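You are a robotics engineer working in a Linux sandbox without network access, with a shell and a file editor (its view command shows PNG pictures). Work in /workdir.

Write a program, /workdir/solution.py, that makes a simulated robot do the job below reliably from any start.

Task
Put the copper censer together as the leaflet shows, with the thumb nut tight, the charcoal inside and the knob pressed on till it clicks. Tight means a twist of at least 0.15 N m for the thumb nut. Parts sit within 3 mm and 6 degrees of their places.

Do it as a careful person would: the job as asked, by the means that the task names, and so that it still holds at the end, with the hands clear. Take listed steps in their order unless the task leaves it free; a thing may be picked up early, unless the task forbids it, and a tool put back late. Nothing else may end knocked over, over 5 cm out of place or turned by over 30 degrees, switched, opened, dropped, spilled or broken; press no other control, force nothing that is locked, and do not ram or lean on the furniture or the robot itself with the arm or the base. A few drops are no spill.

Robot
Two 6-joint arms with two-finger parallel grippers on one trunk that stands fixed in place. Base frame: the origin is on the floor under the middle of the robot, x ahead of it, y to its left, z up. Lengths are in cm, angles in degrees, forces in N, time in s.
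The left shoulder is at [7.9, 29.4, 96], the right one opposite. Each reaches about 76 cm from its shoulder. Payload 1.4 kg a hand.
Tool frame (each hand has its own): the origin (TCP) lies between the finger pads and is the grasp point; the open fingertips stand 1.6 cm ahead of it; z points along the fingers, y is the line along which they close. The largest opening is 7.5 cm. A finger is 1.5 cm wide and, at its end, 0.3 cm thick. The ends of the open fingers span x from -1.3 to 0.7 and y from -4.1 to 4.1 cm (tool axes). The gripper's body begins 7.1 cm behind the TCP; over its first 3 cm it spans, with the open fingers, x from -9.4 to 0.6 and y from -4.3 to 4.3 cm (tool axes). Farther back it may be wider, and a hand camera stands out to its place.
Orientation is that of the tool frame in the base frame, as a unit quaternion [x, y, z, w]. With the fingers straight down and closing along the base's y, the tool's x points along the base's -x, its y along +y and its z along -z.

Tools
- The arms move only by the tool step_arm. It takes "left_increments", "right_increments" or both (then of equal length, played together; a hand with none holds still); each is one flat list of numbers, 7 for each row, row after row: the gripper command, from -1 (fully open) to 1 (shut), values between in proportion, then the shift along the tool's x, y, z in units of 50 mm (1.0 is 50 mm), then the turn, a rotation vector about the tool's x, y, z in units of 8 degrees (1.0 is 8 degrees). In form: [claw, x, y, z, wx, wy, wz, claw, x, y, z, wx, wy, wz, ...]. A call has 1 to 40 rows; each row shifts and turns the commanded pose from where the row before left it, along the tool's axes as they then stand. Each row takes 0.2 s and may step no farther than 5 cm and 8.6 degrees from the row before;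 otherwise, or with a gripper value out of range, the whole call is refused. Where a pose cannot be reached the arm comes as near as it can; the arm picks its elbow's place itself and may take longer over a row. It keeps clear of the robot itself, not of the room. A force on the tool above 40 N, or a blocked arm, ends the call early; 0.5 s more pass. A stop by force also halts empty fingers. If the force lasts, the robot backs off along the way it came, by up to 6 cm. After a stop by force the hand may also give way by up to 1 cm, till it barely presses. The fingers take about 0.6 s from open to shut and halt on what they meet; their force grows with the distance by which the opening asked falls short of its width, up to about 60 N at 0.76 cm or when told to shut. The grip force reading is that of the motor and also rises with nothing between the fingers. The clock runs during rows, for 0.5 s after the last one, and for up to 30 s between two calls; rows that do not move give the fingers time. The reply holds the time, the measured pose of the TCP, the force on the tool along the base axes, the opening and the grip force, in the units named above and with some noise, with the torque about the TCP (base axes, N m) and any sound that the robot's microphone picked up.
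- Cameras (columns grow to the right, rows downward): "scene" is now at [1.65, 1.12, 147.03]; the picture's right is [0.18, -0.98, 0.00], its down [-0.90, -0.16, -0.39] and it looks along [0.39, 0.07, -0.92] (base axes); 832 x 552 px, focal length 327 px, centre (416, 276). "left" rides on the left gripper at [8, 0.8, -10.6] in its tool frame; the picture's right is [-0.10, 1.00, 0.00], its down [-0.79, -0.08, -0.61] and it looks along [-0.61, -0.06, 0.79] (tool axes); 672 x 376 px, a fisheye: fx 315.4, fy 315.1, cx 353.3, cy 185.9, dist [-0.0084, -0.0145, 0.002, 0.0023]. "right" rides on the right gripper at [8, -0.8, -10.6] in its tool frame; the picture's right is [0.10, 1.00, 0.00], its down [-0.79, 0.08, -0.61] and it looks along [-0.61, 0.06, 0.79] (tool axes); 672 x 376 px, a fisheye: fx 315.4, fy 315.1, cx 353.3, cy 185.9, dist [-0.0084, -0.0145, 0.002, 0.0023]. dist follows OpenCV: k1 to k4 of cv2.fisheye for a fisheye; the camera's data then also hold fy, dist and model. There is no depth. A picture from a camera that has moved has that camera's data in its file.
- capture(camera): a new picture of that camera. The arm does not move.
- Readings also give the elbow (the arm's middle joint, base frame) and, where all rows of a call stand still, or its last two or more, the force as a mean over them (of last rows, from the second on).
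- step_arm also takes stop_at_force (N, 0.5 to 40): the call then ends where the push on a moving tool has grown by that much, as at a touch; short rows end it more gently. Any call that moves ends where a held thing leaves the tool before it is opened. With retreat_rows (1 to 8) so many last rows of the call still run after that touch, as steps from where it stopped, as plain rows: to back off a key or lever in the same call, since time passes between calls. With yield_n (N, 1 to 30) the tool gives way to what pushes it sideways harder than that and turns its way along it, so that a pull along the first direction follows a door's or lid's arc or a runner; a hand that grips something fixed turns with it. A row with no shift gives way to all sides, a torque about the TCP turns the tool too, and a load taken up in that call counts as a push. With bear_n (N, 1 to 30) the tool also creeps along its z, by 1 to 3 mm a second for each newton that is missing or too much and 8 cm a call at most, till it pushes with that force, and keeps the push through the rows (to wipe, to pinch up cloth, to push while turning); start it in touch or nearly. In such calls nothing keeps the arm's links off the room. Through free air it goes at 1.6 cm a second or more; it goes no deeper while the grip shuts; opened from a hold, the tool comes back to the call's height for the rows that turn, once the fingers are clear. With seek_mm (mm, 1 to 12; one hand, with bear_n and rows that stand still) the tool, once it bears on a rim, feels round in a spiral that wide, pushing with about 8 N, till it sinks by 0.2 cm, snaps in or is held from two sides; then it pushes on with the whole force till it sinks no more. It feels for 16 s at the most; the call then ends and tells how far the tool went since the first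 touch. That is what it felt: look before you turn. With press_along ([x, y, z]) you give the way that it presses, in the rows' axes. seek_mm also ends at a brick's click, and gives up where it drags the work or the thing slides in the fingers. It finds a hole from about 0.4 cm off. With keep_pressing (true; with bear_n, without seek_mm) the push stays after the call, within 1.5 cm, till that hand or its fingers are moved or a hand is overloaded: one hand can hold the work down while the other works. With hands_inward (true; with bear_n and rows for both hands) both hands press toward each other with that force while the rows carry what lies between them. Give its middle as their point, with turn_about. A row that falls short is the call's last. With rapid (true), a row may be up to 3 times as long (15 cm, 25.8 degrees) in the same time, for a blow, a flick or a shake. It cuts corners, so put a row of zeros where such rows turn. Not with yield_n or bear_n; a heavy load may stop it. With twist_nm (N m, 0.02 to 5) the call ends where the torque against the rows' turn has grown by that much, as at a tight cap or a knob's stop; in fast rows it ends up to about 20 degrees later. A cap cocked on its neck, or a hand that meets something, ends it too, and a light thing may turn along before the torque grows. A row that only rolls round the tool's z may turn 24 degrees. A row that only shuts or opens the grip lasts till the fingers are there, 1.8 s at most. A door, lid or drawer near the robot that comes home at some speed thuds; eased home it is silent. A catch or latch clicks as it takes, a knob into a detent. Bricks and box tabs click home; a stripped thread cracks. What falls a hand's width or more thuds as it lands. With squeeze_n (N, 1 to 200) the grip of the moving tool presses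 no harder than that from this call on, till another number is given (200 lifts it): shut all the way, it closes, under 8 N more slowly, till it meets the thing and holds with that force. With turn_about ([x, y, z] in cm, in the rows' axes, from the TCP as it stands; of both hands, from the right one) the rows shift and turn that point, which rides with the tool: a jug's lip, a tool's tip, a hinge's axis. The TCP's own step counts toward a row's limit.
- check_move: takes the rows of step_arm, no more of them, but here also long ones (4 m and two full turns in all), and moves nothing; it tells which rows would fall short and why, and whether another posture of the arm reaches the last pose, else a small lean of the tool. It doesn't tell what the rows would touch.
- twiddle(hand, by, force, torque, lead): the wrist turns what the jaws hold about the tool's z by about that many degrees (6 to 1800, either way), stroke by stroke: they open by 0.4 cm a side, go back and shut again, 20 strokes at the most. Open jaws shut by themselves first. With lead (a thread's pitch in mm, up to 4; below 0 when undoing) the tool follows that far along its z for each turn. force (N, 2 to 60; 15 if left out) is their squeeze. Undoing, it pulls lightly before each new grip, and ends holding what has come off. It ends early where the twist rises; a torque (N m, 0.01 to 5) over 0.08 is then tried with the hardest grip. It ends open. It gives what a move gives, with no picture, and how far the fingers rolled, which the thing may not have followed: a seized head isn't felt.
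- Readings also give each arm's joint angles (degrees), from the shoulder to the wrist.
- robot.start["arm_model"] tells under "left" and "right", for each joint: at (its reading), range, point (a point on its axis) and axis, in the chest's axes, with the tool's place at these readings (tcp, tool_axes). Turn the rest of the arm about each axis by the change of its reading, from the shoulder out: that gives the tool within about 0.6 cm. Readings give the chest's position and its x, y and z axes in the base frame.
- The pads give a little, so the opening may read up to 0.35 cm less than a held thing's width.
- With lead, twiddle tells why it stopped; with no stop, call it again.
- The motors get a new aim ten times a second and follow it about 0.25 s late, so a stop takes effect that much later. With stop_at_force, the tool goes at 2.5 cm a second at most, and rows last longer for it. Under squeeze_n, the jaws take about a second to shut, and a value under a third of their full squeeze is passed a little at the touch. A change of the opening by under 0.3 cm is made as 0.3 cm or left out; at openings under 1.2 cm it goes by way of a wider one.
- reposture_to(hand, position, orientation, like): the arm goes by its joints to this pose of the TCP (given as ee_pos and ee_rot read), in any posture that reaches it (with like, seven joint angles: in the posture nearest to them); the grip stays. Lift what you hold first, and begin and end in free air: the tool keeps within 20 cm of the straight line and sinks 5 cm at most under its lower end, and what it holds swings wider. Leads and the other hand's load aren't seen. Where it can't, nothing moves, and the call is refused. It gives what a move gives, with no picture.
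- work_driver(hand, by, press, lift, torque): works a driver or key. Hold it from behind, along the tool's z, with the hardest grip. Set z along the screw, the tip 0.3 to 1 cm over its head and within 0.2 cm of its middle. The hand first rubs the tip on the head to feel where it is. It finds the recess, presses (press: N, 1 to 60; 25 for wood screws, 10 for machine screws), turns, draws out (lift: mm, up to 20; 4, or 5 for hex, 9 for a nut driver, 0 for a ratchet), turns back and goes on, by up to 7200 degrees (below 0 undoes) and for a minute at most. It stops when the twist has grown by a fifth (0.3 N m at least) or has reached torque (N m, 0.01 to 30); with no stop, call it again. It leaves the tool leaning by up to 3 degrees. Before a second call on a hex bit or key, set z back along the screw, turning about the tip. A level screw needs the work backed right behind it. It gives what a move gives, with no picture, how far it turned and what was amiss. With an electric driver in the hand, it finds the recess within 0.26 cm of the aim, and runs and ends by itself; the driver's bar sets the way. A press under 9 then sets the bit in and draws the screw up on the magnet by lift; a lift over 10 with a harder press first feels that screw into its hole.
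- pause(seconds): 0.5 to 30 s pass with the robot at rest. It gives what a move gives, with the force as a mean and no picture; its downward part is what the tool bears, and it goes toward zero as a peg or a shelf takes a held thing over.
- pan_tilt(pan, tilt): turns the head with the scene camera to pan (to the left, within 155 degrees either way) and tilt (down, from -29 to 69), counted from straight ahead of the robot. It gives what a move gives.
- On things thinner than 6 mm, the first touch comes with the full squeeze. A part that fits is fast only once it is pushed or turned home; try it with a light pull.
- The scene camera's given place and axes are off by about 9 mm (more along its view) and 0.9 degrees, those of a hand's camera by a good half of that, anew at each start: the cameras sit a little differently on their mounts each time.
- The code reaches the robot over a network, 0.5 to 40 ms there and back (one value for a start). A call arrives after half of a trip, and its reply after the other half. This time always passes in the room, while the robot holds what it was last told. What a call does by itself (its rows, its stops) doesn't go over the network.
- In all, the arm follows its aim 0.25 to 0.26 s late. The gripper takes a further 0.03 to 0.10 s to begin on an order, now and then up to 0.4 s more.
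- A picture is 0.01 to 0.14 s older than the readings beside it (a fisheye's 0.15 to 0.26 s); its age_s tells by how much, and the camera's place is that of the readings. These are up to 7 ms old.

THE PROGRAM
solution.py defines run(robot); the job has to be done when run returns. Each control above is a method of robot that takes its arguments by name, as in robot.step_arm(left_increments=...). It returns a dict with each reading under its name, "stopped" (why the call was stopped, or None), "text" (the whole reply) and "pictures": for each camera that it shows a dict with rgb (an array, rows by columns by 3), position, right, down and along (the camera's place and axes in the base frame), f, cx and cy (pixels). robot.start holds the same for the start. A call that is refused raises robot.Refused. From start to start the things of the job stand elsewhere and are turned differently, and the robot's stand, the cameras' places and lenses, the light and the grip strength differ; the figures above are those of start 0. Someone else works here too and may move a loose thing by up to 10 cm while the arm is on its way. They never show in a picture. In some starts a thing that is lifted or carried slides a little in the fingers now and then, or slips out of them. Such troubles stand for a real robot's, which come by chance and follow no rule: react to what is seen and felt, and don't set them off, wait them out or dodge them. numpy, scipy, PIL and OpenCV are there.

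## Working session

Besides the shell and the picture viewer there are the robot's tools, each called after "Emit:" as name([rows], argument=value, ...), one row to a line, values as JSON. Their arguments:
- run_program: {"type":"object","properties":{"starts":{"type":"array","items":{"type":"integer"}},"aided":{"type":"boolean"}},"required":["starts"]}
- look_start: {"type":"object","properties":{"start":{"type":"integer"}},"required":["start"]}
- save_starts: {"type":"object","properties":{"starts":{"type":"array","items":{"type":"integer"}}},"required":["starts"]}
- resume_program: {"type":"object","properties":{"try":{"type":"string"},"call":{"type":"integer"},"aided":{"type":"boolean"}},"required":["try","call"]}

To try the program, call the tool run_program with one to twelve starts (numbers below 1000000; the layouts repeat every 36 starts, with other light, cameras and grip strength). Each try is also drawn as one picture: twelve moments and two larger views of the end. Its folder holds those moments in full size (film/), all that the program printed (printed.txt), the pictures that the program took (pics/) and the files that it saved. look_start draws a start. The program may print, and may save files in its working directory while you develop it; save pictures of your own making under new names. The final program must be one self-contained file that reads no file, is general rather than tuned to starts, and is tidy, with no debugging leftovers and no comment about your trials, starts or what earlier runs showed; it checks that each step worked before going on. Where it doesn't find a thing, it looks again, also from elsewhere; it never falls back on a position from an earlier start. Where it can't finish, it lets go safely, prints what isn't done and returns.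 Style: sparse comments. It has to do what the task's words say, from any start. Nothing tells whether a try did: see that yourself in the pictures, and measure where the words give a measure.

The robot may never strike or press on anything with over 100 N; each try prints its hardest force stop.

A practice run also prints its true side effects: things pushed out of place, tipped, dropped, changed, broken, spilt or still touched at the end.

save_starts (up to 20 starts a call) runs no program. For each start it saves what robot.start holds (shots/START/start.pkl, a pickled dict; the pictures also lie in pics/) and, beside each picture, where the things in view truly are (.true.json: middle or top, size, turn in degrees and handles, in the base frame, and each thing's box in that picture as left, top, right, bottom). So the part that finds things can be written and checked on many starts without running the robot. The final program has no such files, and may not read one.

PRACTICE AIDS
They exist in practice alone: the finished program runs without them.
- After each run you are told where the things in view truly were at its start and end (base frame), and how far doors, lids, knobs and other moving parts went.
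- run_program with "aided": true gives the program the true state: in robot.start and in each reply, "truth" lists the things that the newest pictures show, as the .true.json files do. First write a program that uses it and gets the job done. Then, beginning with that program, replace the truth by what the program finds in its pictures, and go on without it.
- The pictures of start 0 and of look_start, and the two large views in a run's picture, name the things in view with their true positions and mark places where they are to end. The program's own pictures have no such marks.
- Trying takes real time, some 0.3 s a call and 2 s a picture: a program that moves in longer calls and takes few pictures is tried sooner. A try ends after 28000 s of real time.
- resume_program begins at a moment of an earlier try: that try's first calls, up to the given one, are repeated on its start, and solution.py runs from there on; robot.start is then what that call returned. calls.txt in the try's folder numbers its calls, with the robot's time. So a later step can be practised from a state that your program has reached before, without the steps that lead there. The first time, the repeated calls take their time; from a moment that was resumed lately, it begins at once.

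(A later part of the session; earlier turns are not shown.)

```bash
cd /workdir; cat dev/plan.py; cat dev/bench.py
```

```text
Grip = namedtuple('Grip', 'height opening squeeze width weight lean most_lean release')
GRIPS = {'foot': Grip(5.2, 3.5, 60, 0.55, 8, 15, 45, 0.6),
         'stem': Grip(3.3, 5.0, 60, 2.7, 0.2, 15, 28, 0.6),
         'dish': Grip(0.9, 7.5, 40, 5.55, 0.5, 15, 28, 0.6),
         'bowl': Grip(4.0, 2.6, 60, 0.45, 1.5, 15, 28, 0.6),
         'nut': Grip(1.1, 4.8, 50, 2.6, 0.5, 10, 18, 0.7),
         'pan': Grip(2.6, 7.2, 20, 4.9, 0.8, 15, 28, 0.45),
         'disc': Grip(1.3, 5.4, 10, 3.2, 0.1, 15, 22, 0.4),
         'lid': Grip(4.9, 4.0, 50, 1.6, 1.5, 15, 28, 0.6),
         'knob': Grip(1.3, 4.6, 60, 2.35, 0.1, 10, 20, 0.6)}
BOSS = Grip(0.3, 5.6, 60, 3.25, 1.5, 15, 28, 0.6)
PAD, TIP, FAR_TIP = np.array([[0.0, 0.0, 1.0], [0.7, 0.0, 1.6], [-0.2, 0.0, 1.6]])
RIM, RIM_SLOPE, NUT_REACH = 4.5, 11, 49.5

# Balls (x, y, z, radius; tool axes) that enclose a finger and the rest of the hand.
FINGER_BALLS = np.array([[0.3, 0.15, 1.3, 0.35], [0.2, 0.25, 0.2, 0.5], [-1.0, 0.25, 0.0, 0.45], [0.0, 0.5, -1.5, 0.8],
                         [-2.3, 0.5, -1.5, 0.7], [-0.4, 0.9, -3.5, 1.2], [-4.0, 0.9, -3.5, 1.1], [-0.8, 1.4, -6.0, 1.6],
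                         [-4.0, 1.4, -6.0, 1.6], [-6.5, 1.4, -6.0, 1.5]])
BODY_BALLS = np.array([[x, y, -8.7, 1.7] for x in (-1.0, -4.4, -7.8) for y in (-2.8, 0, 2.8)]
                      + [[8.8, 0, -11.6, 3.2], [4.0, 0, -11.5, 2.0], [-4.3, 0, -13.5, 4.0], [-4.3, 0, -20, 4.5]])


def grip_of(name, side):
    """The bowl is pinched by its rim, on the left or right side; upside down, it is taken by the boss under it."""
    return BOSS if name == 'bowl' and not side else GRIPS[name]


def opening_for(part, side):
    """How far the fingers open to take a part; on the censer there is less room."""
    grip = grip_of(part.name, side)
    return grip.width + 1.2 if part.at[2] > TABLE + 5 else grip.opening


def grasp_pose(name, at, yaw, lean, side):
    """The tool's pose to hold a part that stands at `at`."""
    R = attitude(yaw, lean, -RIM_SLOPE * side)
    return at + UP * grip_of(name, side).height + side * RIM * attitude(yaw, 0)[:, 1] - R @ PAD, R


def taking_pose(part, yaw, lean, side):
    """The same for a part as it lies, with the angles in its own axes and the fingertips clear of its support."""
    p, R = (part.axes() @ v for v in grasp_pose(part.name, np.zeros(3), yaw, lean, side))
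    tip = p[2] + min(TIP @ R[2], FAR_TIP @ R[2]) - abs(R[2, 1]) * grip_of(part.name, side).opening / 2
    return part.at + p + UP * max(0.1 - tip - part.shape.depth(part.up), 0), R


def least_lean(arm, p):
    """How far the tool has to lean for the arm to reach these points with ease."""
    lean = np.radians(np.arange(0, 61))
    out = np.linalg.norm(p[..., :2] - arm.base, axis=-1)[..., None] + 4.3 * np.cos(lean) - 24.1 * np.sin(lean) - 2
    up = p[..., 2:] + 24.1 * np.cos(lean) + 4.3 * np.sin(lean) - 96
    return (np.hypot(out, up) > 48.6).sum(-1)


def hand_balls(width, hold=None):
    finger = FINGER_BALLS + [0, width / 2, 0, 0]
    balls = [finger, finger * [1, -1, 1, 1], BODY_BALLS]
    if hold is not None:
        circle = ring(12) @ hold.axes().T * hold.shape.radius
        circles = [hold.at + circle / 2, hold.at + circle] + [hold.point(hold.shape.height) + circle] * hold.shape.solid
        balls += [np.c_[points, np.full(12, 0.1)] for points in circles]
    return np.vstack(balls)


def posts(bodies):
    """Upright cylinders (x, y, radius, top) that enclose the bodies."""
    out = []
    for body in bodies:
        x, y, z = body.middle()
        radius = body.shape.radius + body.spare + np.linalg.norm((body.at - [x, y, z])[:2]) / 2
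        out += [[x, y, radius, body.top()]] if body.shape.solid else \
            [[x, y, radius, body.at[2] + SEATS['stem']], [x, y, 0.3 + body.spare, body.top()]]
    return np.array(out).reshape(-1, 4)


def room(p, R, balls, bodies, leaflet):
    """The hand's least gap to the bodies, the leaflet, the robot's shelf and the table, for one or many poses."""
    c = p[..., None, :] + balls[:, :3] @ np.swapaxes(R, -1, -2)
    gaps = [np.where((c[..., 1] > leaflet[1]) & (c[..., 1] < leaflet[2]),
                     0.92 * (leaflet[0] - c[..., 0]) + 0.39 * (c[..., 2] - TABLE), 99),
            np.hypot(np.maximum(c[..., 0] - 16, 0), np.maximum(np.abs(c[..., 2] - 87) - 4, 0)),
            np.where(balls[:, 2] < -7, c[..., 2] - TABLE + np.sign(balls[:, 0]), 99)]
    for x, y, radius, top in posts(bodies):
        aside, above = np.hypot(c[..., 0] - x, c[..., 1] - y) - radius, c[..., 2] - top
        gaps.append(np.where((aside > 0) & (above > 0), np.hypot(aside, above), np.maximum(aside, above)))
    return (np.min(gaps, 0) - balls[:, 3]).min(-1)


Route = namedtuple('Route', 'cost arm lean side yaw end_yaw end tilt', defaults=[0])
EXTRA_MOVE, HOPELESS = 25, 1000


class Planner(Bench):
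    """Chooses the arm, the grasp and the places on the table."""

    def best_yaw(self, arm, name, at, leans, side, bodies, rise):
        """The cheapest clear heading for holding a part at `at` and up to `rise` above: (cost, yaw), or None."""
        if least_lean(arm, grasp_pose(name, at + UP * rise, arm.heading(at), leans[0], side)[0]) > max(*leans, 0) + 2:
            return None
        options, balls = [], hand_balls(grip_of(name, side).opening)
        for twist in (0, 12, -12, 25, -25, 40, -40, 60, -60, 85, -85)[7 * (min(leans) < -10):]:
            poses = [grasp_pose(name, at, arm.heading(at) + twist, lean, side) for lean in leans]
            gap = min(room(p + UP * [[0], [5]], R, balls, bodies, self.bounds[2]).min() for p, R in poses)
            if gap > 0.3:
                options.append((0.3 * abs(twist) + 20 * max(1.5 - gap, 0), twist, poses))
            if gap > 1.5 and min(leans) >= 0:
                break
        for cost, twist, poses in sorted(options, key=lambda option: option[0]):
            if all(arm.reaches(p, R, rise) for p, R in poses):
                return cost, arm.heading(at) + twist
        return None

    def route(self, part, start, end, bodies):
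        """The best way for one hand to take a part from `start` to `end`, on the table or on the censer; or None."""
        grip, best, on_censer = GRIPS[part.name], None, end[2] > TABLE + 1
        most = grip.most_lean + self.leeway if on_censer else 47 + self.leeway // 2
        rise = max(ROD - SEATS[part.name], 0) + 1.5 if on_censer else 2.0
        reach = NUT_REACH + self.leeway / 10 if part.name == 'nut' and on_censer else np.inf
        arms = [arm for arm in self.arms if np.linalg.norm(end[:2] - arm.base) <= reach]
        for lean in [*range(grip.lean, most, 4), most]:
            cost = lean + 0.08 * max(lean - 23, 0) ** 2
            for arm in arms:
                for side in (1, -1) if part.name == 'bowl' else (0,):
                    if best and best.cost < cost:
                        return best
                    first = self.best_yaw(arm, part.name, start, [lean], side, bodies, 2.0)
                    last = first and self.best_yaw(arm, part.name, end, [lean], side,
                                                   [body for body in bodies if not (on_censer and body.fitted)], rise)
                    if last and (not best or cost + first[0] + 2 * last[0] < best.cost):
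                        best = Route(cost + first[0] + 2 * last[0], arm, lean, side, first[1], last[1], end)
        return best

    def spots(self, part, bodies):
        """Places on the table for a part, and their gaps to each of the bodies."""
        front, (low, high), leaflet = self.bounds
        radius = part.shape.radius
        xs, ys = np.arange(max(front + radius + 1.5, 30), 64, 1.0), np.arange(low + radius, high - radius, 1.0)
        spots = np.stack(np.meshgrid(xs, ys, [TABLE]), -1).reshape(-1, 3)
        spots = spots[spots[:, 0] + radius + 3 < leaflet[0]]
        needs = [radius + body.shape.radius + body.spare * (not body.fitted) for body in bodies]
        gaps = [np.linalg.norm((spots - body.at)[:, :2], axis=1) - need for body, need in zip(bodies, needs)]
        return spots, np.array(gaps).reshape(len(bodies), len(spots))

    def free_place(self, arm, part, leans, side):
        """The roomiest place where the hand can hold the part at each of these leans, with its heading; or None."""
        others, raised = self.others(part), RIM * (grip_of(part.name, side) is BOSS)
        spots, gaps = self.spots(part, others)
        cost = 3 * np.maximum(least_lean(arm, spots + UP * 9) - max(min(leans), 0), 0) - np.minimum(gaps.min(0), 9)
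        cost += 0.1 * np.abs(np.linalg.norm(spots[:, :2] - arm.base, axis=1) - 41)
        cost += 0.05 * np.linalg.norm(spots - part.at, axis=1)
        cost[gaps.min(0) < 1.5] = np.inf
        for _ in range(40):
            if np.isinf(cost.min(initial=np.inf)):
                break
            spot = spots[cost.argmin()]
            way = self.best_yaw(arm, part.name, spot + UP * raised, leans, side, others, 2.0)
            if way:
                return spot, way[1]
            cost[np.linalg.norm(spots - spot, axis=1) < 2.5] = np.inf
        return None

    def staging(self, part, site, now, then):
        """A route to a place from where one hand can take the part on to the censer, costed with that; or None."""
        grip, seat, best = GRIPS[part.name], site + UP * SEATS[part.name], None
        spots, gaps = self.spots(part, now + then)
        leans, taking, giving = (np.array([least_lean(arm, at + UP * (grip.height + 4)) for arm in self.arms])
                                 for at in (spots, part.at[None], seat[None]))
        onward, gap = np.maximum(leans, giving).min(0), gaps.min(0)
        cost = np.maximum(np.maximum(leans, taking).min(0), grip.lean) + np.maximum(onward, grip.lean)
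        cost = cost + 4 * np.maximum(6 - gap, 0) + 2 * np.maximum(16 - np.linalg.norm(spots - site, axis=1), 0)
        cost += 0.1 * np.linalg.norm(spots - part.at, axis=1)
        cost[(gap < 1.8) | (onward > grip.most_lean + self.leeway)] = np.inf
        for _ in range(15):
            if cost.min(initial=np.inf) > (best.cost - EXTRA_MOVE - 8 if best else HOPELESS):
                break
            k = cost.argmin()
            last = self.route(part, spots[k], seat, then)
            first = last and self.route(part, part.at, spots[k], now)
            total = first and first.cost + last.cost + 4 * max(6 - gap[k], 0) + EXTRA_MOVE
            if first and (not best or total < best.cost):
                best = first._replace(cost=total)
            cost[np.linalg.norm(spots - spots[k], axis=1) < 3] = np.inf
        return best

    def next_move(self, part, site, bodies):
        """The route straight to the censer, or to a better place first; None if there is neither."""
        direct = self.route(part, part.at, site + UP * SEATS[part.name], bodies)
        if direct and direct.cost < 75:
            return direct
        return min(filter(None, [direct, self.staging(part, site, bodies, bodies)]), key=lambda r: r.cost, default=None)

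    def unblocking_move(self, part, site):
        """A loose part that keeps this one from the censer, with the route that takes it away; or None."""
        for other in sorted(self.others(part), key=lambda other: np.linalg.norm(other.at - part.at)):
            rest = [body for body in self.others(part) if body is not other]
            route = not other.fitted and self.next_move(part, site, rest)
            if route:
                kept_clear = [Part(part.name, np.r_[at[:2], TABLE], spare=3) for at in (part.at, route.end)]
                away = self.staging(other, site, self.others(other), self.others(other) + kept_clear)
                if away:
                    return other, away
        return None

    def at_turn(self, part, site):
        """What will stand on the table when it is this part's turn; the censer with room to spare."""
        earlier = list(SEATS)[:list(SEATS).index(part.name)]
        stack = [Part(name, site + UP * SEATS[name], fitted=True, spare=1.2) for name in earlier]
        return stack + [other for other in self.others(part) if other.name not in earlier]

    def clearing_moves(self, site):
        """The moves that bring the foot to the site and leave no part barred by the growing censer, with their cost."""
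        foot, cost, moves = self.parts['foot'], 0, []
        before = {part: part.at for part in self.standing()}
        loose = [part for part in self.standing() if not part.fitted]
        barring = [part for part in loose
                   if np.linalg.norm(part.at - site) < foot.shape.radius + part.shape.radius + 1.2]
        for part in barring + [foot] + [part for part in loose if part not in barring]:
            then = self.at_turn(part, site)
            if part is foot:
                if np.linalg.norm(site - foot.at) < 1:
                    continue
                route = self.route(foot, foot.at, site, self.others(foot))
                cost += EXTRA_MOVE
            else:
                route = part not in barring and self.next_move(part, site, then)
                if route:
                    cost += route.cost
                    continue
                route = self.staging(part, site, self.others(part), then)
            cost += route.cost if route else HOPELESS * (1 + (part is foot or part in barring))
            if route:
                moves.append((part, route))
                part.at = route.end
        for part, at in before.items():
            part.at = at
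        return cost, moves

    def choose_site(self):
        """Where to build, well in from the table's edge: the likeliest places are each thought through to the end."""
        foot = self.parts['foot']
        spots, gaps = self.spots(foot, self.others(foot))
        spots, gaps = np.vstack([foot.at, spots]), np.c_[np.full(len(gaps), 9), gaps]
        far = np.array([np.linalg.norm(spots[:, :2] - arm.base, axis=1) for arm in self.arms])
        strain = 4 * np.maximum(36 - far.min(0), 0) + 5 * np.maximum(far.min(0) - 44, 0)
        strain += 2.5 * np.maximum(self.bounds[0] + 12 - spots[:, 0], 0)
        strain[far.min(0) > NUT_REACH - 1.5] += HOPELESS
        crowding = (40 * (gaps < 1.2) + 1.5 * np.clip(4 - gaps, 0, 3)).sum(0)
        promise = strain + 2 * np.clip(far.max(0) - 46, 0, 20) + crowding
        promise[0] = strain[0] - 100
        best = (np.inf, foot.at)
        for _ in range(14):
            k = promise.argmin()
            best = min(best, (strain[k] + self.clearing_moves(spots[k])[0], spots[k]), key=lambda b: b[0])
            promise[np.linalg.norm(spots - spots[k], axis=1) < 3] = np.inf
        return best[1]


class Part(Body):
    def __init__(self, name, at, fitted=False, spare=0.0):
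        super().__init__(SHAPES[name], at)
        self.name, self.fitted, self.spare = name, fitted or name == 'foot', spare
        self.doubt, self.stray, self.route = 2.0, np.zeros(2), None
        self.lost = self.missed = self.fallen = False


def grouped(parts):
    """The censer as far as it is built, then each loose part."""
    stack = [part for part in parts if part.fitted]
    return [stack] * bool(stack) + [[part] for part in parts if not part.fitted]


class Bench:
    """What is known of the parts, and the ways of looking at them."""

    def __init__(self, robot):
        self.link = Link(robot)
        self.arms = self.link.arms
        self.parts = {name: Part(name, TABLE * UP) for name in BY_SIZE}
        for part in self.parts.values():
            part.lost = True
        self.scene_shift, self.bounds, self.leeway, self.retries = np.zeros(3), None, 0, 0
        self.refuted, self.presumed, self.twists = [], [], []

    def standing(self):
        return [self.parts[name] for name in SEATS if not self.parts[name].lost]

    def others(self, part):
        return [other for other in self.standing() if other is not part]

    def groups(self):
        return grouped(self.standing())

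    def seat(self, name):
        return np.r_[self.parts['foot'].at[:2], TABLE + SEATS[name]]

    def leave(self, part):
        """Count a part as being on the censer; the nut is at the top of its thread."""
        part.at, part.up = self.seat(part.name), UP
        part.fitted, part.lost, part.missed, part.fallen = True, False, False, False
        if part.name == 'nut':
            part.at[2] = TABLE + ROD - 0.22

    def scene(self, tilt=57):
        self.link.call('pan_tilt', pan=0, tilt=tilt)
        cam = Camera(self.link.call('capture', camera='scene')['pictures']['scene'])
        cam.at = cam.at + self.scene_shift
        cam.grey = table_colour(cam)
        cam.looks, cam.hidden = materials(cam, cam.grey), np.zeros(cam.rgb.shape[:2], np.float32)
        return cam

    def picture(self, arm):
        """A picture of the hand's camera, with the tool's pose."""
        arm.rest()
        cam = Camera(self.link.call('capture', camera=arm.name)['pictures'][arm.name])
        p, R, axes, _ = arm.chain(arm.q)
        if arm.mount is None:
            offset, contrast = find_mount(cam, p, R, arm.width)
            if contrast < 0.25:
                raise Trouble(f'the {arm.name} camera does not show its fingers')
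            arm.mount = ((cam.at - p) @ R, R.T @ cam.R, offset)
        place, facing, offset = arm.mount
        R = cam.R @ facing.T
        p, R = cam.at - R @ place + arm.shift, turn(arm.twist @ axes[3:]) @ R
        cam.at, cam.R = p + R @ (place + offset), R @ facing
        if arm.grey is None:
            arm.grey = table_colour(cam)
        cam.looks, cam.hidden = materials(cam, arm.grey), finger_mask(cam, p, R, arm.width)
        return cam, p, R

    def look(self, arm, wanted=None, ignored=None):
        """Fit the hand's true pose, the held part and the places of the parts in view; gives the parts seen."""
        cam, p, R = self.picture(arm)
        gone = np.linalg.norm(arm.p - arm.seen_from)
        arm.doubt = arm.doubt + np.diag(np.r_[[0.05 + 0.008 * gone] * 3, [np.radians(0.3 + 0.025 * gone)] * 3] ** 2)
        arm.seen_from = arm.p
        if arm.load:
            self.check_hold(arm, cam, p, R)
        held = [arm.hold.moved(R, p)] if arm.load else []
        found = []
        for group in filter(None, ([part for part in group if part is not ignored] for group in self.groups())):
            middle = np.mean([part.middle() for part in group], 0)
            far = np.linalg.norm(middle - cam.at)
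            if far < 48 and unit(middle - cam.at) @ cam.R[:, 2] > 0.45 and not group[0].missed:
                blur = np.sqrt(group[0].doubt ** 2 + arm.doubt[0, 0] + arm.doubt[3, 3] * far ** 2)
                reach = np.clip(2.5 * blur, 2.5 if wanted in group else 1.0, 4.5)
                others = [part for part in self.standing() if part not in group] + held
                score, shift = search(cam, group, reach, others, (0.95, 1.0, 1.05) if blur > 0.8 else (1.0,))
                dbg('   search', group[-1].name, score and round(score, 2), shift, round(reach, 1))
                if score and score > (0.5 if group[0].shape.solid else 0.35):
                    found.append((group, middle, shift))
                elif score is not None and score < 0.2 and not group[0].fitted:
                    group[0].missed = in_view(cam, group[0], others) > 0.3 + far / 150
                    dbg('! MISSED' if group[0].missed else '   search hidden', group[0].name)
        seen = self.fit_view(arm, cam, p, found, held)
        arm.view = cam
        dbg_look(self, arm, cam, seen)
        return seen

    def fit_view(self, arm, cam, p, found, held):
        """Least squares for the hand's pose (six numbers) and each found group's place on the table (two each)."""
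        n = 6 + 2 * len(found)
        prior = np.diag(np.r_[np.zeros(6), np.repeat([group[0].doubt ** -2 for group, _, _ in found], 2)])
        prior[:6, :6] = np.linalg.inv(arm.doubt)

        def rows(i, X, G):
            J = np.zeros((len(G), n))
            J[:, :6], J[:, 6 + 2 * i:8 + 2 * i] = -np.c_[G, np.cross(X - p, G)], G[:, :2]
            return J

        H, g = prior.copy(), np.zeros(n)
        for i, (_, middle, shift) in enumerate(found):
            G = Body(None, middle, middle + shift - cam.at).axes().T * [[1], [1], [0.08]]
            G *= cam.f[0] / np.linalg.norm(middle - cam.at) / 1.5
            J = rows(i, middle, G)
            H, g = H + J.T @ J, g + J.T @ G @ shift
        x, at, R, shares = np.linalg.solve(H, g), cam.at, cam.R, []
        for reach in (6, 4, 3, 2, 2, 0):
            cam.at, cam.R = p + x[:3] + turn(x[3:6]) @ (at - p), turn(x[3:6]) @ R
            if not reach:
                break
            bodies = {part: Body(part.shape, part.at, part.up) for part in self.standing()}
            for i, (group, _, _) in enumerate(found):
                for part in group:
                    bodies[part].at[:2] += x[6 + 2 * i:8 + 2 * i]
            front = [body.moved(turn(x[3:6]), p + x[:3] - turn(x[3:6]) @ p) for body in held]
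            H, g, shares = prior.copy(), -prior @ x, []
            for i, (group, _, _) in enumerate(found):
                fits = []
                for part in group:
                    others = [body for other, body in bodies.items() if other is not part] + front
                    X, G, offset, weight, share = evidence(cam, bodies[part], others, reach)
                    J = rows(i, X, G)
                    H, g = H + J.T @ (J * weight[:, None]), g + J.T @ (weight * offset)
                    clash = any(within(bodies[part], bodies[other]) for other in self.others(part))
                    fits.append((share * (part.fitted or part.fallen or not clash), len(X) + 1e-6))
                shares.append(np.average(*np.array(fits).T[:1], weights=np.array(fits)[:, 1]))
            x = x + np.linalg.solve(H, g)
        dbg('   fit', x[:3], np.degrees(x[3:6]), ' '.join(f'{f[0][-1].name}:{s:.2f}' for f, s in zip(found, shares)))
        if min(shares, default=1) < 0.3:
            cam.at, cam.R = at, R
            return self.fit_view(arm, cam, p, [f for f, s in zip(found, shares) if s > min(shares)], held)
        arm.correct(x[:3], x[3:6])
        arm.doubt = np.linalg.inv(H)[:6, :6]
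        for i, (group, _, _) in enumerate(found):
            for part in group:
                part.at[:2] += x[6 + 2 * i:8 + 2 * i]
                part.doubt = 0.5
        return [part for group, _, _ in found for part in group]

    def check_hold(self, arm, cam, p, R):
        """Fit the held part in the fingers. After the first look, only a clearly better fit counts as a slide."""
        body, others = arm.hold.moved(R, p), self.standing()
        if body.shape.mark and body.at[2] < TABLE + SEATS[arm.load.name] + 3.5 and \
                np.linalg.norm((body.at - self.parts['foot'].at)[:2]) < 5:
            return
        points = max((~match(cam, body, others, 2)[4]).sum(), 15)

        def score(fit):
            return on_edges(*match(cam, fit, others, 2)[2:]) / points

        best, near = body, fit_body(cam, body, others, 0.1, 1.5)[0]
        dbg('   hold', round(score(body), 2), round(score(near), 2), (near.at - body.at) @ R, np.degrees(near.up - body.up) @ R)
        if score(near) > max(score(body) + 0.25 * arm.hold_seen, 0.35):
            best = near
        if score(near) < 0.7:
            pad, (across, closing, _) = p + R @ PAD, R.T
            starts = [body.moved(np.eye(3), search(cam, [body], 1.2, others, (0.95, 1.0, 1.05))[1])]
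            pivots = map(turn, 0.15 * np.array([across, -across, closing, -closing]))
            starts += [body.moved(Q, pad - Q @ pad) for Q in pivots]
            slid = max((fit_body(cam, start, others, 0.6, 8, (10, 7, 5, 3, 2, 2))[0] for start in starts), key=score)
            dbg('   hold again', round(score(slid), 2), (slid.at - body.at) @ R, np.degrees(slid.up - body.up) @ R)
            if score(slid) > max(score(near) + 0.15, 0.55) and np.linalg.norm(slid.middle() - body.middle()) < 1.6:
                best = slid
        arm.hold, arm.hold_seen = best.moved(R.T, -R.T @ p), True
```

```bash
cd /workdir; cat dev/hands.py; cat dev/lib.py
```

```text
def require(missing):
    if missing:
        raise Trouble('cannot find the ' + ', the '.join(NAMES[part.name] for part in missing))


class Handler(Planner):
    """Takes parts up and puts them down."""

    def find(self, cam, groups):
        """Search a picture for lost groups of parts; gives those that it does not show."""
        for group in groups:
            base = group[0]
            fallen = self.bounds is not None and base.name in LIES
            poses = lies(base) if fallen else [(0, 0)]
            ways = [group] if base.fitted else [[resting(base.shape, base.at, *pose)] for pose in poses]
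            known = self.standing() + [body for body in self.refuted if body.shape is base.shape]
            finds = [(*find_on_table(cam, way, known, self.bounds and self.bounds[2]), way) for way in ways]
            _, at, way = max(finds, key=lambda find: find[0])
            if at is not None:
                shift = at - way[0].at
                for part, body in zip(group, way):
                    part.at, part.up, part.doubt = body.at + shift, body.up, 2.0 if self.bounds is None else 1.0
                    part.lost, part.missed, part.fallen = False, False, fallen
                dbg('found', base.name, round(_, 2), at, round(base.tilt()), (base.middle() - TRUTH[base.name]['centre'])[:2] if base.name in TRUTH else '')
        return [group for group in groups if group[0].lost]

    def survey(self):
        """Park both arms and find the parts in the scene picture; gives the groups that it does not show."""
        for arm in self.arms:
            self.park(arm)
        cam = self.scene()
        for group in self.groups():
            base, score = group[0], search(cam, group, 1.2, [part for part in self.standing() if part not in group])[0]
            dbg('   still', base.name, score)
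            if base.missed and base.fallen:
                self.refuted.append(Body(base.shape, base.at, base.up))
            for part in group:
                part.lost = base.missed or (score is not None and score < 0.4)
        lost = [part for part in self.parts.values() if part.lost and all(arm.load is not part for arm in self.arms)]
        groups = self.find(cam, grouped(lost))
        if groups:
            groups = self.find(self.scene(50), groups)
        if self.bounds is None and self.standing():
            self.bounds = find_bounds(cam, self.standing())
        return groups

    def seek(self, groups):
        """Look for lost groups with the hands' cameras; gives the parts that are not to be found."""
        for aside in (14, 30, 0) if self.bounds else ():
            for arm in self.arms:
                if groups and not arm.load:
                    self.overlook(arm, aside)
                    groups = self.find(arm.view, groups)
        if groups:
            self.refuted = []
        return [group[0] for group in groups]

    def overlook(self, arm, aside):
        """Look over the table with a hand's camera."""
        middle = np.array([self.bounds[0] + 15, np.mean(self.bounds[1]), TABLE])
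        top = max(part.top() for part in self.parts.values())
        p = np.array([min(middle[0] - 8, 40), middle[1] * 0.5 + arm.side * aside, max(TABLE + 19, top + 8)])
        self.travel(arm, p, attitude(arm.heading(middle), 16))
        self.look(arm)

    def get_bearings(self):
        """Find the parts, then look with each hand's camera, which also shows how far the scene camera is off."""
        require(self.seek(self.survey()))
        sighted = {part: part.at.copy() for part in self.standing() if part.doubt > 1}
        for arm in self.arms:
            self.overlook(arm, 9)
        shift = np.median([part.at - at for part, at in sighted.items()] or [np.zeros(3)], 0)
        front, span, leaflet = self.bounds
        self.bounds = (front + shift[0], np.add(span, shift[1]), np.add(leaflet, shift[[0, 1, 1]]))
        self.scene_shift = self.scene_shift + shift
        dbg('bounds', self.bounds, shift)

    def park(self, arm):
        p = np.array([20.0, arm.side * 50, 100])
        if np.linalg.norm(arm.p - p) > 5:
            if self.bounds is None:
                arm.follow(arm.sweep(arm.ik(p, attitude(arm.heading(p), 15))))
            else:
                self.travel(arm, p, attitude(arm.heading(p), 15), 4.0)

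    def within_reach(self, arm, p, R):
        """The pose, leaning further out where the arm would not reach it otherwise."""
        out, across, _ = attitude(arm.heading(p), 0).T * [[-1], [1], [1]]
        more = max(least_lean(arm, p) - np.degrees(np.arcsin(R[:, 2] @ out)), 0)
        if arm.ik(p, R, arm.q, spare=1) is not None:
            return p, R
        for extra in np.arange(more, more + 25, 4):
            if arm.ik(p, turn(-np.radians(extra) * across) @ R, spare=1) is not None:
                return p, turn(-np.radians(extra) * across) @ R
        return p, R

    def travel(self, arm, p, R, step=2.5):
        """Go to a pose by the lowest way that is clear."""
        for other in self.arms:
            if other is not arm and np.linalg.norm(p[:2] - [20, arm.side * 50]) > 5:
                self.park(other)
        balls = hand_balls(max(arm.width, FULL_OPEN * (1 - arm.claw) / 2), arm.hold)
        (p, R), best = self.within_reach(arm, p, R), None
        for z in np.arange(min(arm.p[2], p[2]), max(TABLE + 33, p[2] + 1), 2.0):
            start, end = (np.r_[at[:2], max(z, at[2])] for at in (arm.p, p))
            rise = arm.way(*self.within_reach(arm, start, arm.R), 2.0) if start[2] > arm.p[2] + 0.1 else [arm.q]
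            over = arm.ik(*self.within_reach(arm, end, R))
            if rise is None or over is None:
                continue
            across = arm.sweep(over, step, rise[-1])
            sink = arm.way(p, R, 1.5, over) if end[2] > p[2] + 0.1 else []
            if sink is None:
                continue
            ps, Rs = (np.array(v) for v in zip(*map(arm.fk, arm.sweep(over, 1.0, rise[-1]))))
            gaps = np.minimum(room(ps, Rs, balls, self.standing(), self.bounds[2]),
                              (ps[:, 2:] + Rs[:, 2] @ balls[:, :3].T - balls[:, 3]).min(1) - TABLE)
            margin = np.min(gaps - np.clip(0.6 + 0.3 * np.linalg.norm(ps - p, axis=1), 0, 2.5))
            if not best or margin > best[0]:
                best = (margin, rise + across + sink)
            if margin > 0:
                break
        if not best or best[0] < -2.5:
            raise Trouble(f'the {arm.name} arm has no clear way to {np.round(p)}')
        dbg('travel', arm.name, p, 'z', z, 'margin', round(best[0], 1), len(best[1]))
        arm.follow(best[1])
        dbg('   at', arm.p - p, np.degrees(turn_of(arm.R @ R.T)), 'sag', arm.sag)

    def rise(self, arm, z):
        p, R = self.within_reach(arm, np.r_[arm.p[:2], z], arm.R)
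        for _ in range(5):
            arm.go(p, R, step=1.0)
            dbg('   lift', arm.p - p, arm.sag)
            if arm.p[2] > z - 0.7:
                break

    def sight(self, arm, part, ignored=None):
        if part not in self.look(arm, part, ignored):
            next(group for group in self.groups() if part in group)[0].missed = True
            raise Trouble(f'the {NAMES[part.name]} is not where it was')
        if not part.fitted:
            self.check_table()

    def check_table(self):
        for part in self.standing():
            if part.missed:
                raise Trouble(f'the {NAMES[part.name]} is not where it was')

    def grasp(self, part, route):
        arm, grip = route.arm, grip_of(part.name, route.side)

        def pose(above):
            p, R = taking_pose(part, route.yaw, route.lean, route.side)
            return p + above * unit(UP - R[2, 1] * R[:, 1]), R

        dbg('PICK', part.name, route[2:], arm.name)
        p, R = pose(0)
        clear = part.top() - (p + R @ PAD)[2] + 0.8
        arm.claw = 1 - 2 * opening_for(part, route.side) / FULL_OPEN
        self.travel(arm, *pose(clear + 3.5))
        self.sight(arm, part)
        for _ in range(4):
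            if not part.fallen and arm.ik(*pose(0), spare=2.3) is None:
                route = route._replace(lean=route.lean + 1.5)
                dbg('   leaning', route.lean)
        arm.go(*self.within_reach(arm, *pose(clear + 0.5 + max(abs(R[2, 0]) - 0.45, 0) * 3)), step=0.9)
        self.sight(arm, part)
        arm.go(*pose(0.1), step=0.7)
        self.sight(arm, part)
        p, R = pose(0)
        dbg('   miss', arm.p - p)
        if np.linalg.norm((arm.p - p)[:2]) > 0.7:
            arm.go(p, R, step=0.5)
        arm.place(PAD, p + R @ PAD, 0.15, 0.22)
        dbg('   miss', arm.p - p)
        if np.linalg.norm(arm.spot(PAD) - p - R @ PAD) > 0.75:
            raise Trouble(f'the fingers do not get round the {NAMES[part.name]}')
        arm.grip(0, grip.squeeze, 6)
        dbg('   width', arm.width, 'moved', arm.p - p)
        if abs(arm.width - grip.width) > 0.3:
            raise Trouble(f'the fingers missed the {NAMES[part.name]}')
        part.lost, part.fitted = True, part.name == 'foot'
        arm.load, arm.hold, arm.route = part, part.moved(arm.R.T, -arm.R.T @ arm.p), route
        arm.hold_seen = False
        arm.bear(grip.weight)
        if not route.side:
            arm.hold.at[1] -= arm.hold.point(grip.height)[1]

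    def pick(self, part, route):
        arm = route.arm
        self.grasp(part, route)
        self.rise(arm, arm.p[2] + 2.0)
        meant = arm.hold.middle()
        self.look(arm)
        if np.linalg.norm(arm.hold.middle() - meant) > 1.1:
            raise Trouble(f'the {NAMES[part.name]} is badly held')

    def holding_pose(self, arm, at, yaw):
        """The tool's pose that has the held part at `at`: upright, or tipped as its route says."""
        Q = tipping(yaw, arm.route.tilt)
        R = Q @ attitude(yaw, arm.route.lean, -RIM_SLOPE * arm.route.side)
        askew = np.cross(R @ arm.hold.up, Q @ UP)
        R = turn(askew / max(np.linalg.norm(askew) / 0.06, 1) if arm.route.tilt else askew) @ R
        return at - R @ arm.hold.at, R

    def let_go(self, arm, gap):
        """Let the support take the weight, then open by `gap` on either side."""
        part = arm.load
        arm.bear(0)
        arm.press(PAD, 0)
        part.at[:2], part.doubt, part.lost = arm.held().at[:2], 0.5, False
        arm.load = arm.hold = None
        arm.grip(min(arm.width + 2 * gap, FULL_OPEN), rows=4)

    def withdraw(self, arm, part):
        """Rise from a part; at first by the shoulder alone, so that the fingers do not stray sideways."""
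        top = max(other.top() for other in self.standing()
                  if np.linalg.norm((other.at - part.at)[:2]) < 1)
        arm.dip(PAD, min(arm.spot(PAD)[2] + 1.6, part.top() + 1.0))
        self.rise(arm, max(top + 3.2, arm.p[2] + 1.0))

    def lower(self, arm, at, yaw, step=0.6, pushes=4):
        """Lower the held part till it rests at `at`; gives how far it stays above that."""
        arm.go(*self.holding_pose(arm, at - UP * 0.15, yaw), step=step, free=False)
        for _ in range(pushes):
            dbg('   lower', arm.held().at - at)
            if arm.held().at[2] < at[2] + 0.05:
                break
            arm.push(-0.4 * UP)
        return arm.held().at[2] - at[2]

    def shift_part(self, part, route):
        self.pick(part, route)
        self.put_down(route.arm, route.end, route.end_yaw)

    def put_down(self, arm, spot, yaw):
        part = arm.load
        goal = resting(part.shape, spot, yaw, arm.route.tilt)
        self.travel(arm, *self.holding_pose(arm, goal.at + UP * 2.0, yaw))
        self.look(arm)
        self.lower(arm, goal.at, yaw)
        self.look(arm)
        part.at, part.up, part.fallen = goal.at, goal.up, part.fallen or arm.route.tilt != 0
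        self.let_go(arm, 0.6)
        self.withdraw(arm, part)
        if not part.fallen:
            self.sight(arm, part)

    def put_aside(self, arm):
        place = self.free_place(arm, arm.load, [arm.route.lean + arm.route.tilt], arm.route.side)
        if not place:
            raise Trouble(f'there is no room for the {NAMES[arm.load.name]}')
        self.put_down(arm, *place)
import os, sys, json, glob, pickle
from PIL import Image
for _f in ('motion','vision','shapes','sight','fingers','survey','seats','bench','plan'):
    if os.path.exists(f'/workdir/dev/{_f}.py'): exec(compile(open(f'/workdir/dev/{_f}.py').read(), _f+'.py', 'exec'))
np.set_printoptions(precision=2, suppress=True, linewidth=170)
def shot(f):
    s=json.load(open(f[:-4]+'.json')); s['rgb']=np.array(Image.open(f).convert('RGB')); return s
def truth_of(st):
    th={}
    for c in ['scene','left','right']:
        for t in json.load(open(f'/workdir/shots/{st%36}/pics/000_{c}.true.json'))['things']: th[t['name'].split()[-1]]=t
    return {k:np.r_[t['centre'][:2],74.] for k,t in th.items() if k!='leaflet'}
def zoom(cam,bodies,size=330,pad=8,rot=True,gamma=.7,pts=None,box=None):
    O=[b.outline(cam,[o for o in bodies if o is not b]) for b in bodies]
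    uv=np.vstack([o[1] for o in O]+[np.zeros((0,2))])
    if box is None:
        if not len(uv): return np.zeros((size,size,3),np.uint8)
        c=(uv.min(0)+uv.max(0))/2; h=(uv.max(0)-uv.min(0)).max()/2+pad
    else: c,h=np.array(box[:2]),box[2]
    s=size/2/h*(-1 if rot and cam.dist is not None else 1)
    M=np.array([[s,0,size/2-s*c[0]],[0,s,size/2-s*c[1]]])
    im=(255*(np.clip(cv2.warpAffine(cam.rgb,M,(size,size),flags=cv2.INTER_CUBIC),0,255)/255)**gamma).astype(np.uint8)
    for P,col in ((uv,(0,255,255)),(pts,(255,0,0))):
        if P is not None:
            for p in P@M[:,:2].T+M[:,2]: cv2.circle(im,tuple(int(v*16) for v in p),14,col,-1,cv2.LINE_AA,4)
    return im
def sheet(ims,cols,out='/workdir/pics/m1.png'):
    ims=list(ims)
    while len(ims)%cols: ims.append(np.zeros_like(ims[0]))
    Image.fromarray(np.vstack([np.hstack(ims[i:i+cols]) for i in range(0,len(ims),cols)])).save(out)
def label(im,t): cv2.putText(im,t,(3,13),0,.45,(255,255,0),1,cv2.LINE_AA); return im
def shots(run):
    log=pickle.load(open(f'/workdir/runs/{run}/log.pkl','rb'))
    fs=sorted((f for f in glob.glob(f'/workdir/runs/{run}/pics/*.png') if '/000_' not in f),key=lambda f:int(f.split('/')[-1].split('_')[0]))
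    L=[l for l in log if isinstance(l,dict) and l['control']=='capture']
    assert len(fs)==len(L),(len(fs),len(L))
    for f,l in zip(fs,L):
        l['file']=f; l['cam']=l['args']['camera']
        l['T']={t['name'].split()[-1]:np.r_[t['centre'][:2],t['foot_top_z'][0]] for t in l['reply'].get('truth',[]) if t['name']!='leaflet'}
    return L
CAL=[f'008_start{i}' for i in (3,7,10,17,25,31)]
def prep(f,grey=None):
    cam=Camera(shot(f)); cam.grey=table_colour(cam) if grey is None else grey
    cam.looks=materials(cam,cam.grey); cam.hidden=np.zeros(cam.rgb.shape[:2],np.float32); return cam
def trust(offset, weight, reach): return weight / (1 + (offset / (0.22 * reach)) ** 2) ** 2
def camfit(cam,B,sched=(8,6,4,3,2,2)):
    '''true camera pose from bodies at their true places'''
    for reach in sched:
        H=np.diag([1/9]*3+[1/.1**2]*3); g=np.zeros(6); n=0;ss=0
        for b in B:
            X,nr,off,w,_=match(cam,b,[o for o in B if o is not b],reach)
            if len(X)<5: continue
            G=pull(cam,X,nr); J=-np.c_[G,np.cross(X-cam.at,G)]; w=trust(off,w,reach)
            H+=J.T@(J*w[:,None]); g+=J.T@(w*off); n+=w.sum(); ss+=(w*off**2).sum()
        d=np.linalg.solve(H,g); cam.at=cam.at+d[:3]; cam.R=turn(d[3:])@cam.R
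    return n,(ss/max(n,1))**.5,np.sqrt(np.diag(np.linalg.inv(H)))*.5
def camstart(cam,B):
    P=[];U=[];W=[]
    for b in B:
        m=b.point(b.shape.height/2); far=np.linalg.norm(m-cam.at)
        if not cam.sees(cam.project(m),10): continue
        sc,nb=search(cam,b,.6+.1*far,scales=(.93,1,1.07))
        if sc>.5: P.append(m);U.append(cam.project(nb.point(b.shape.height/2)));W.append(sc)
    if not P: return 0
    from scipy.optimize import least_squares
    at,R=cam.at.copy(),cam.R.copy(); P=np.array(P);U=np.array(U)
    def f(x):
        cam.at=at+x[:3]; cam.R=turn(x[3:])@R
        return np.r_[(cam.project(P)-U).ravel()/2,x[:3]/1.0,x[3:]/.06]
    f(least_squares(f,np.zeros(6),loss='soft_l1').x); return len(P)
def dbg(*a): pass
def dbg_look(*a): pass
def replay(run):
    """logged looks of a run: (entry, cam, standing parts, held body, truth)"""
    log=pickle.load(open(f'/workdir/runs/{run}/log.pkl','rb'))
    fs=sorted((f for f in glob.glob(f'/workdir/runs/{run}/pics/*.png') if '/000_' not in f),key=lambda f:int(f.split('/')[-1].split('_')[0]))
    L=[l for l in log if l and l['control']=='capture']
    fs=fs[len(fs)-len(L):]
    for f,l in zip(fs,L): l['file']=f; l['T']={t['name'].split()[-1]:t for t in l['reply'].get('truth',[])}
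    return L
def load_look(l):
    k=l['look']; cam=prep(l['file'],k['grey']); cam.at,cam.R=k['at'],k['R']
    cam.hidden=finger_mask(cam,k['p'],k['Rt'],k['w'])
    P={}
    for n,(at,up) in k['bodies'].items(): P[n]=Part(n,at); P[n].up=up
    return cam,P,(Body(SHAPES[k['load']],*k['held']) if k['load'] else None)
```

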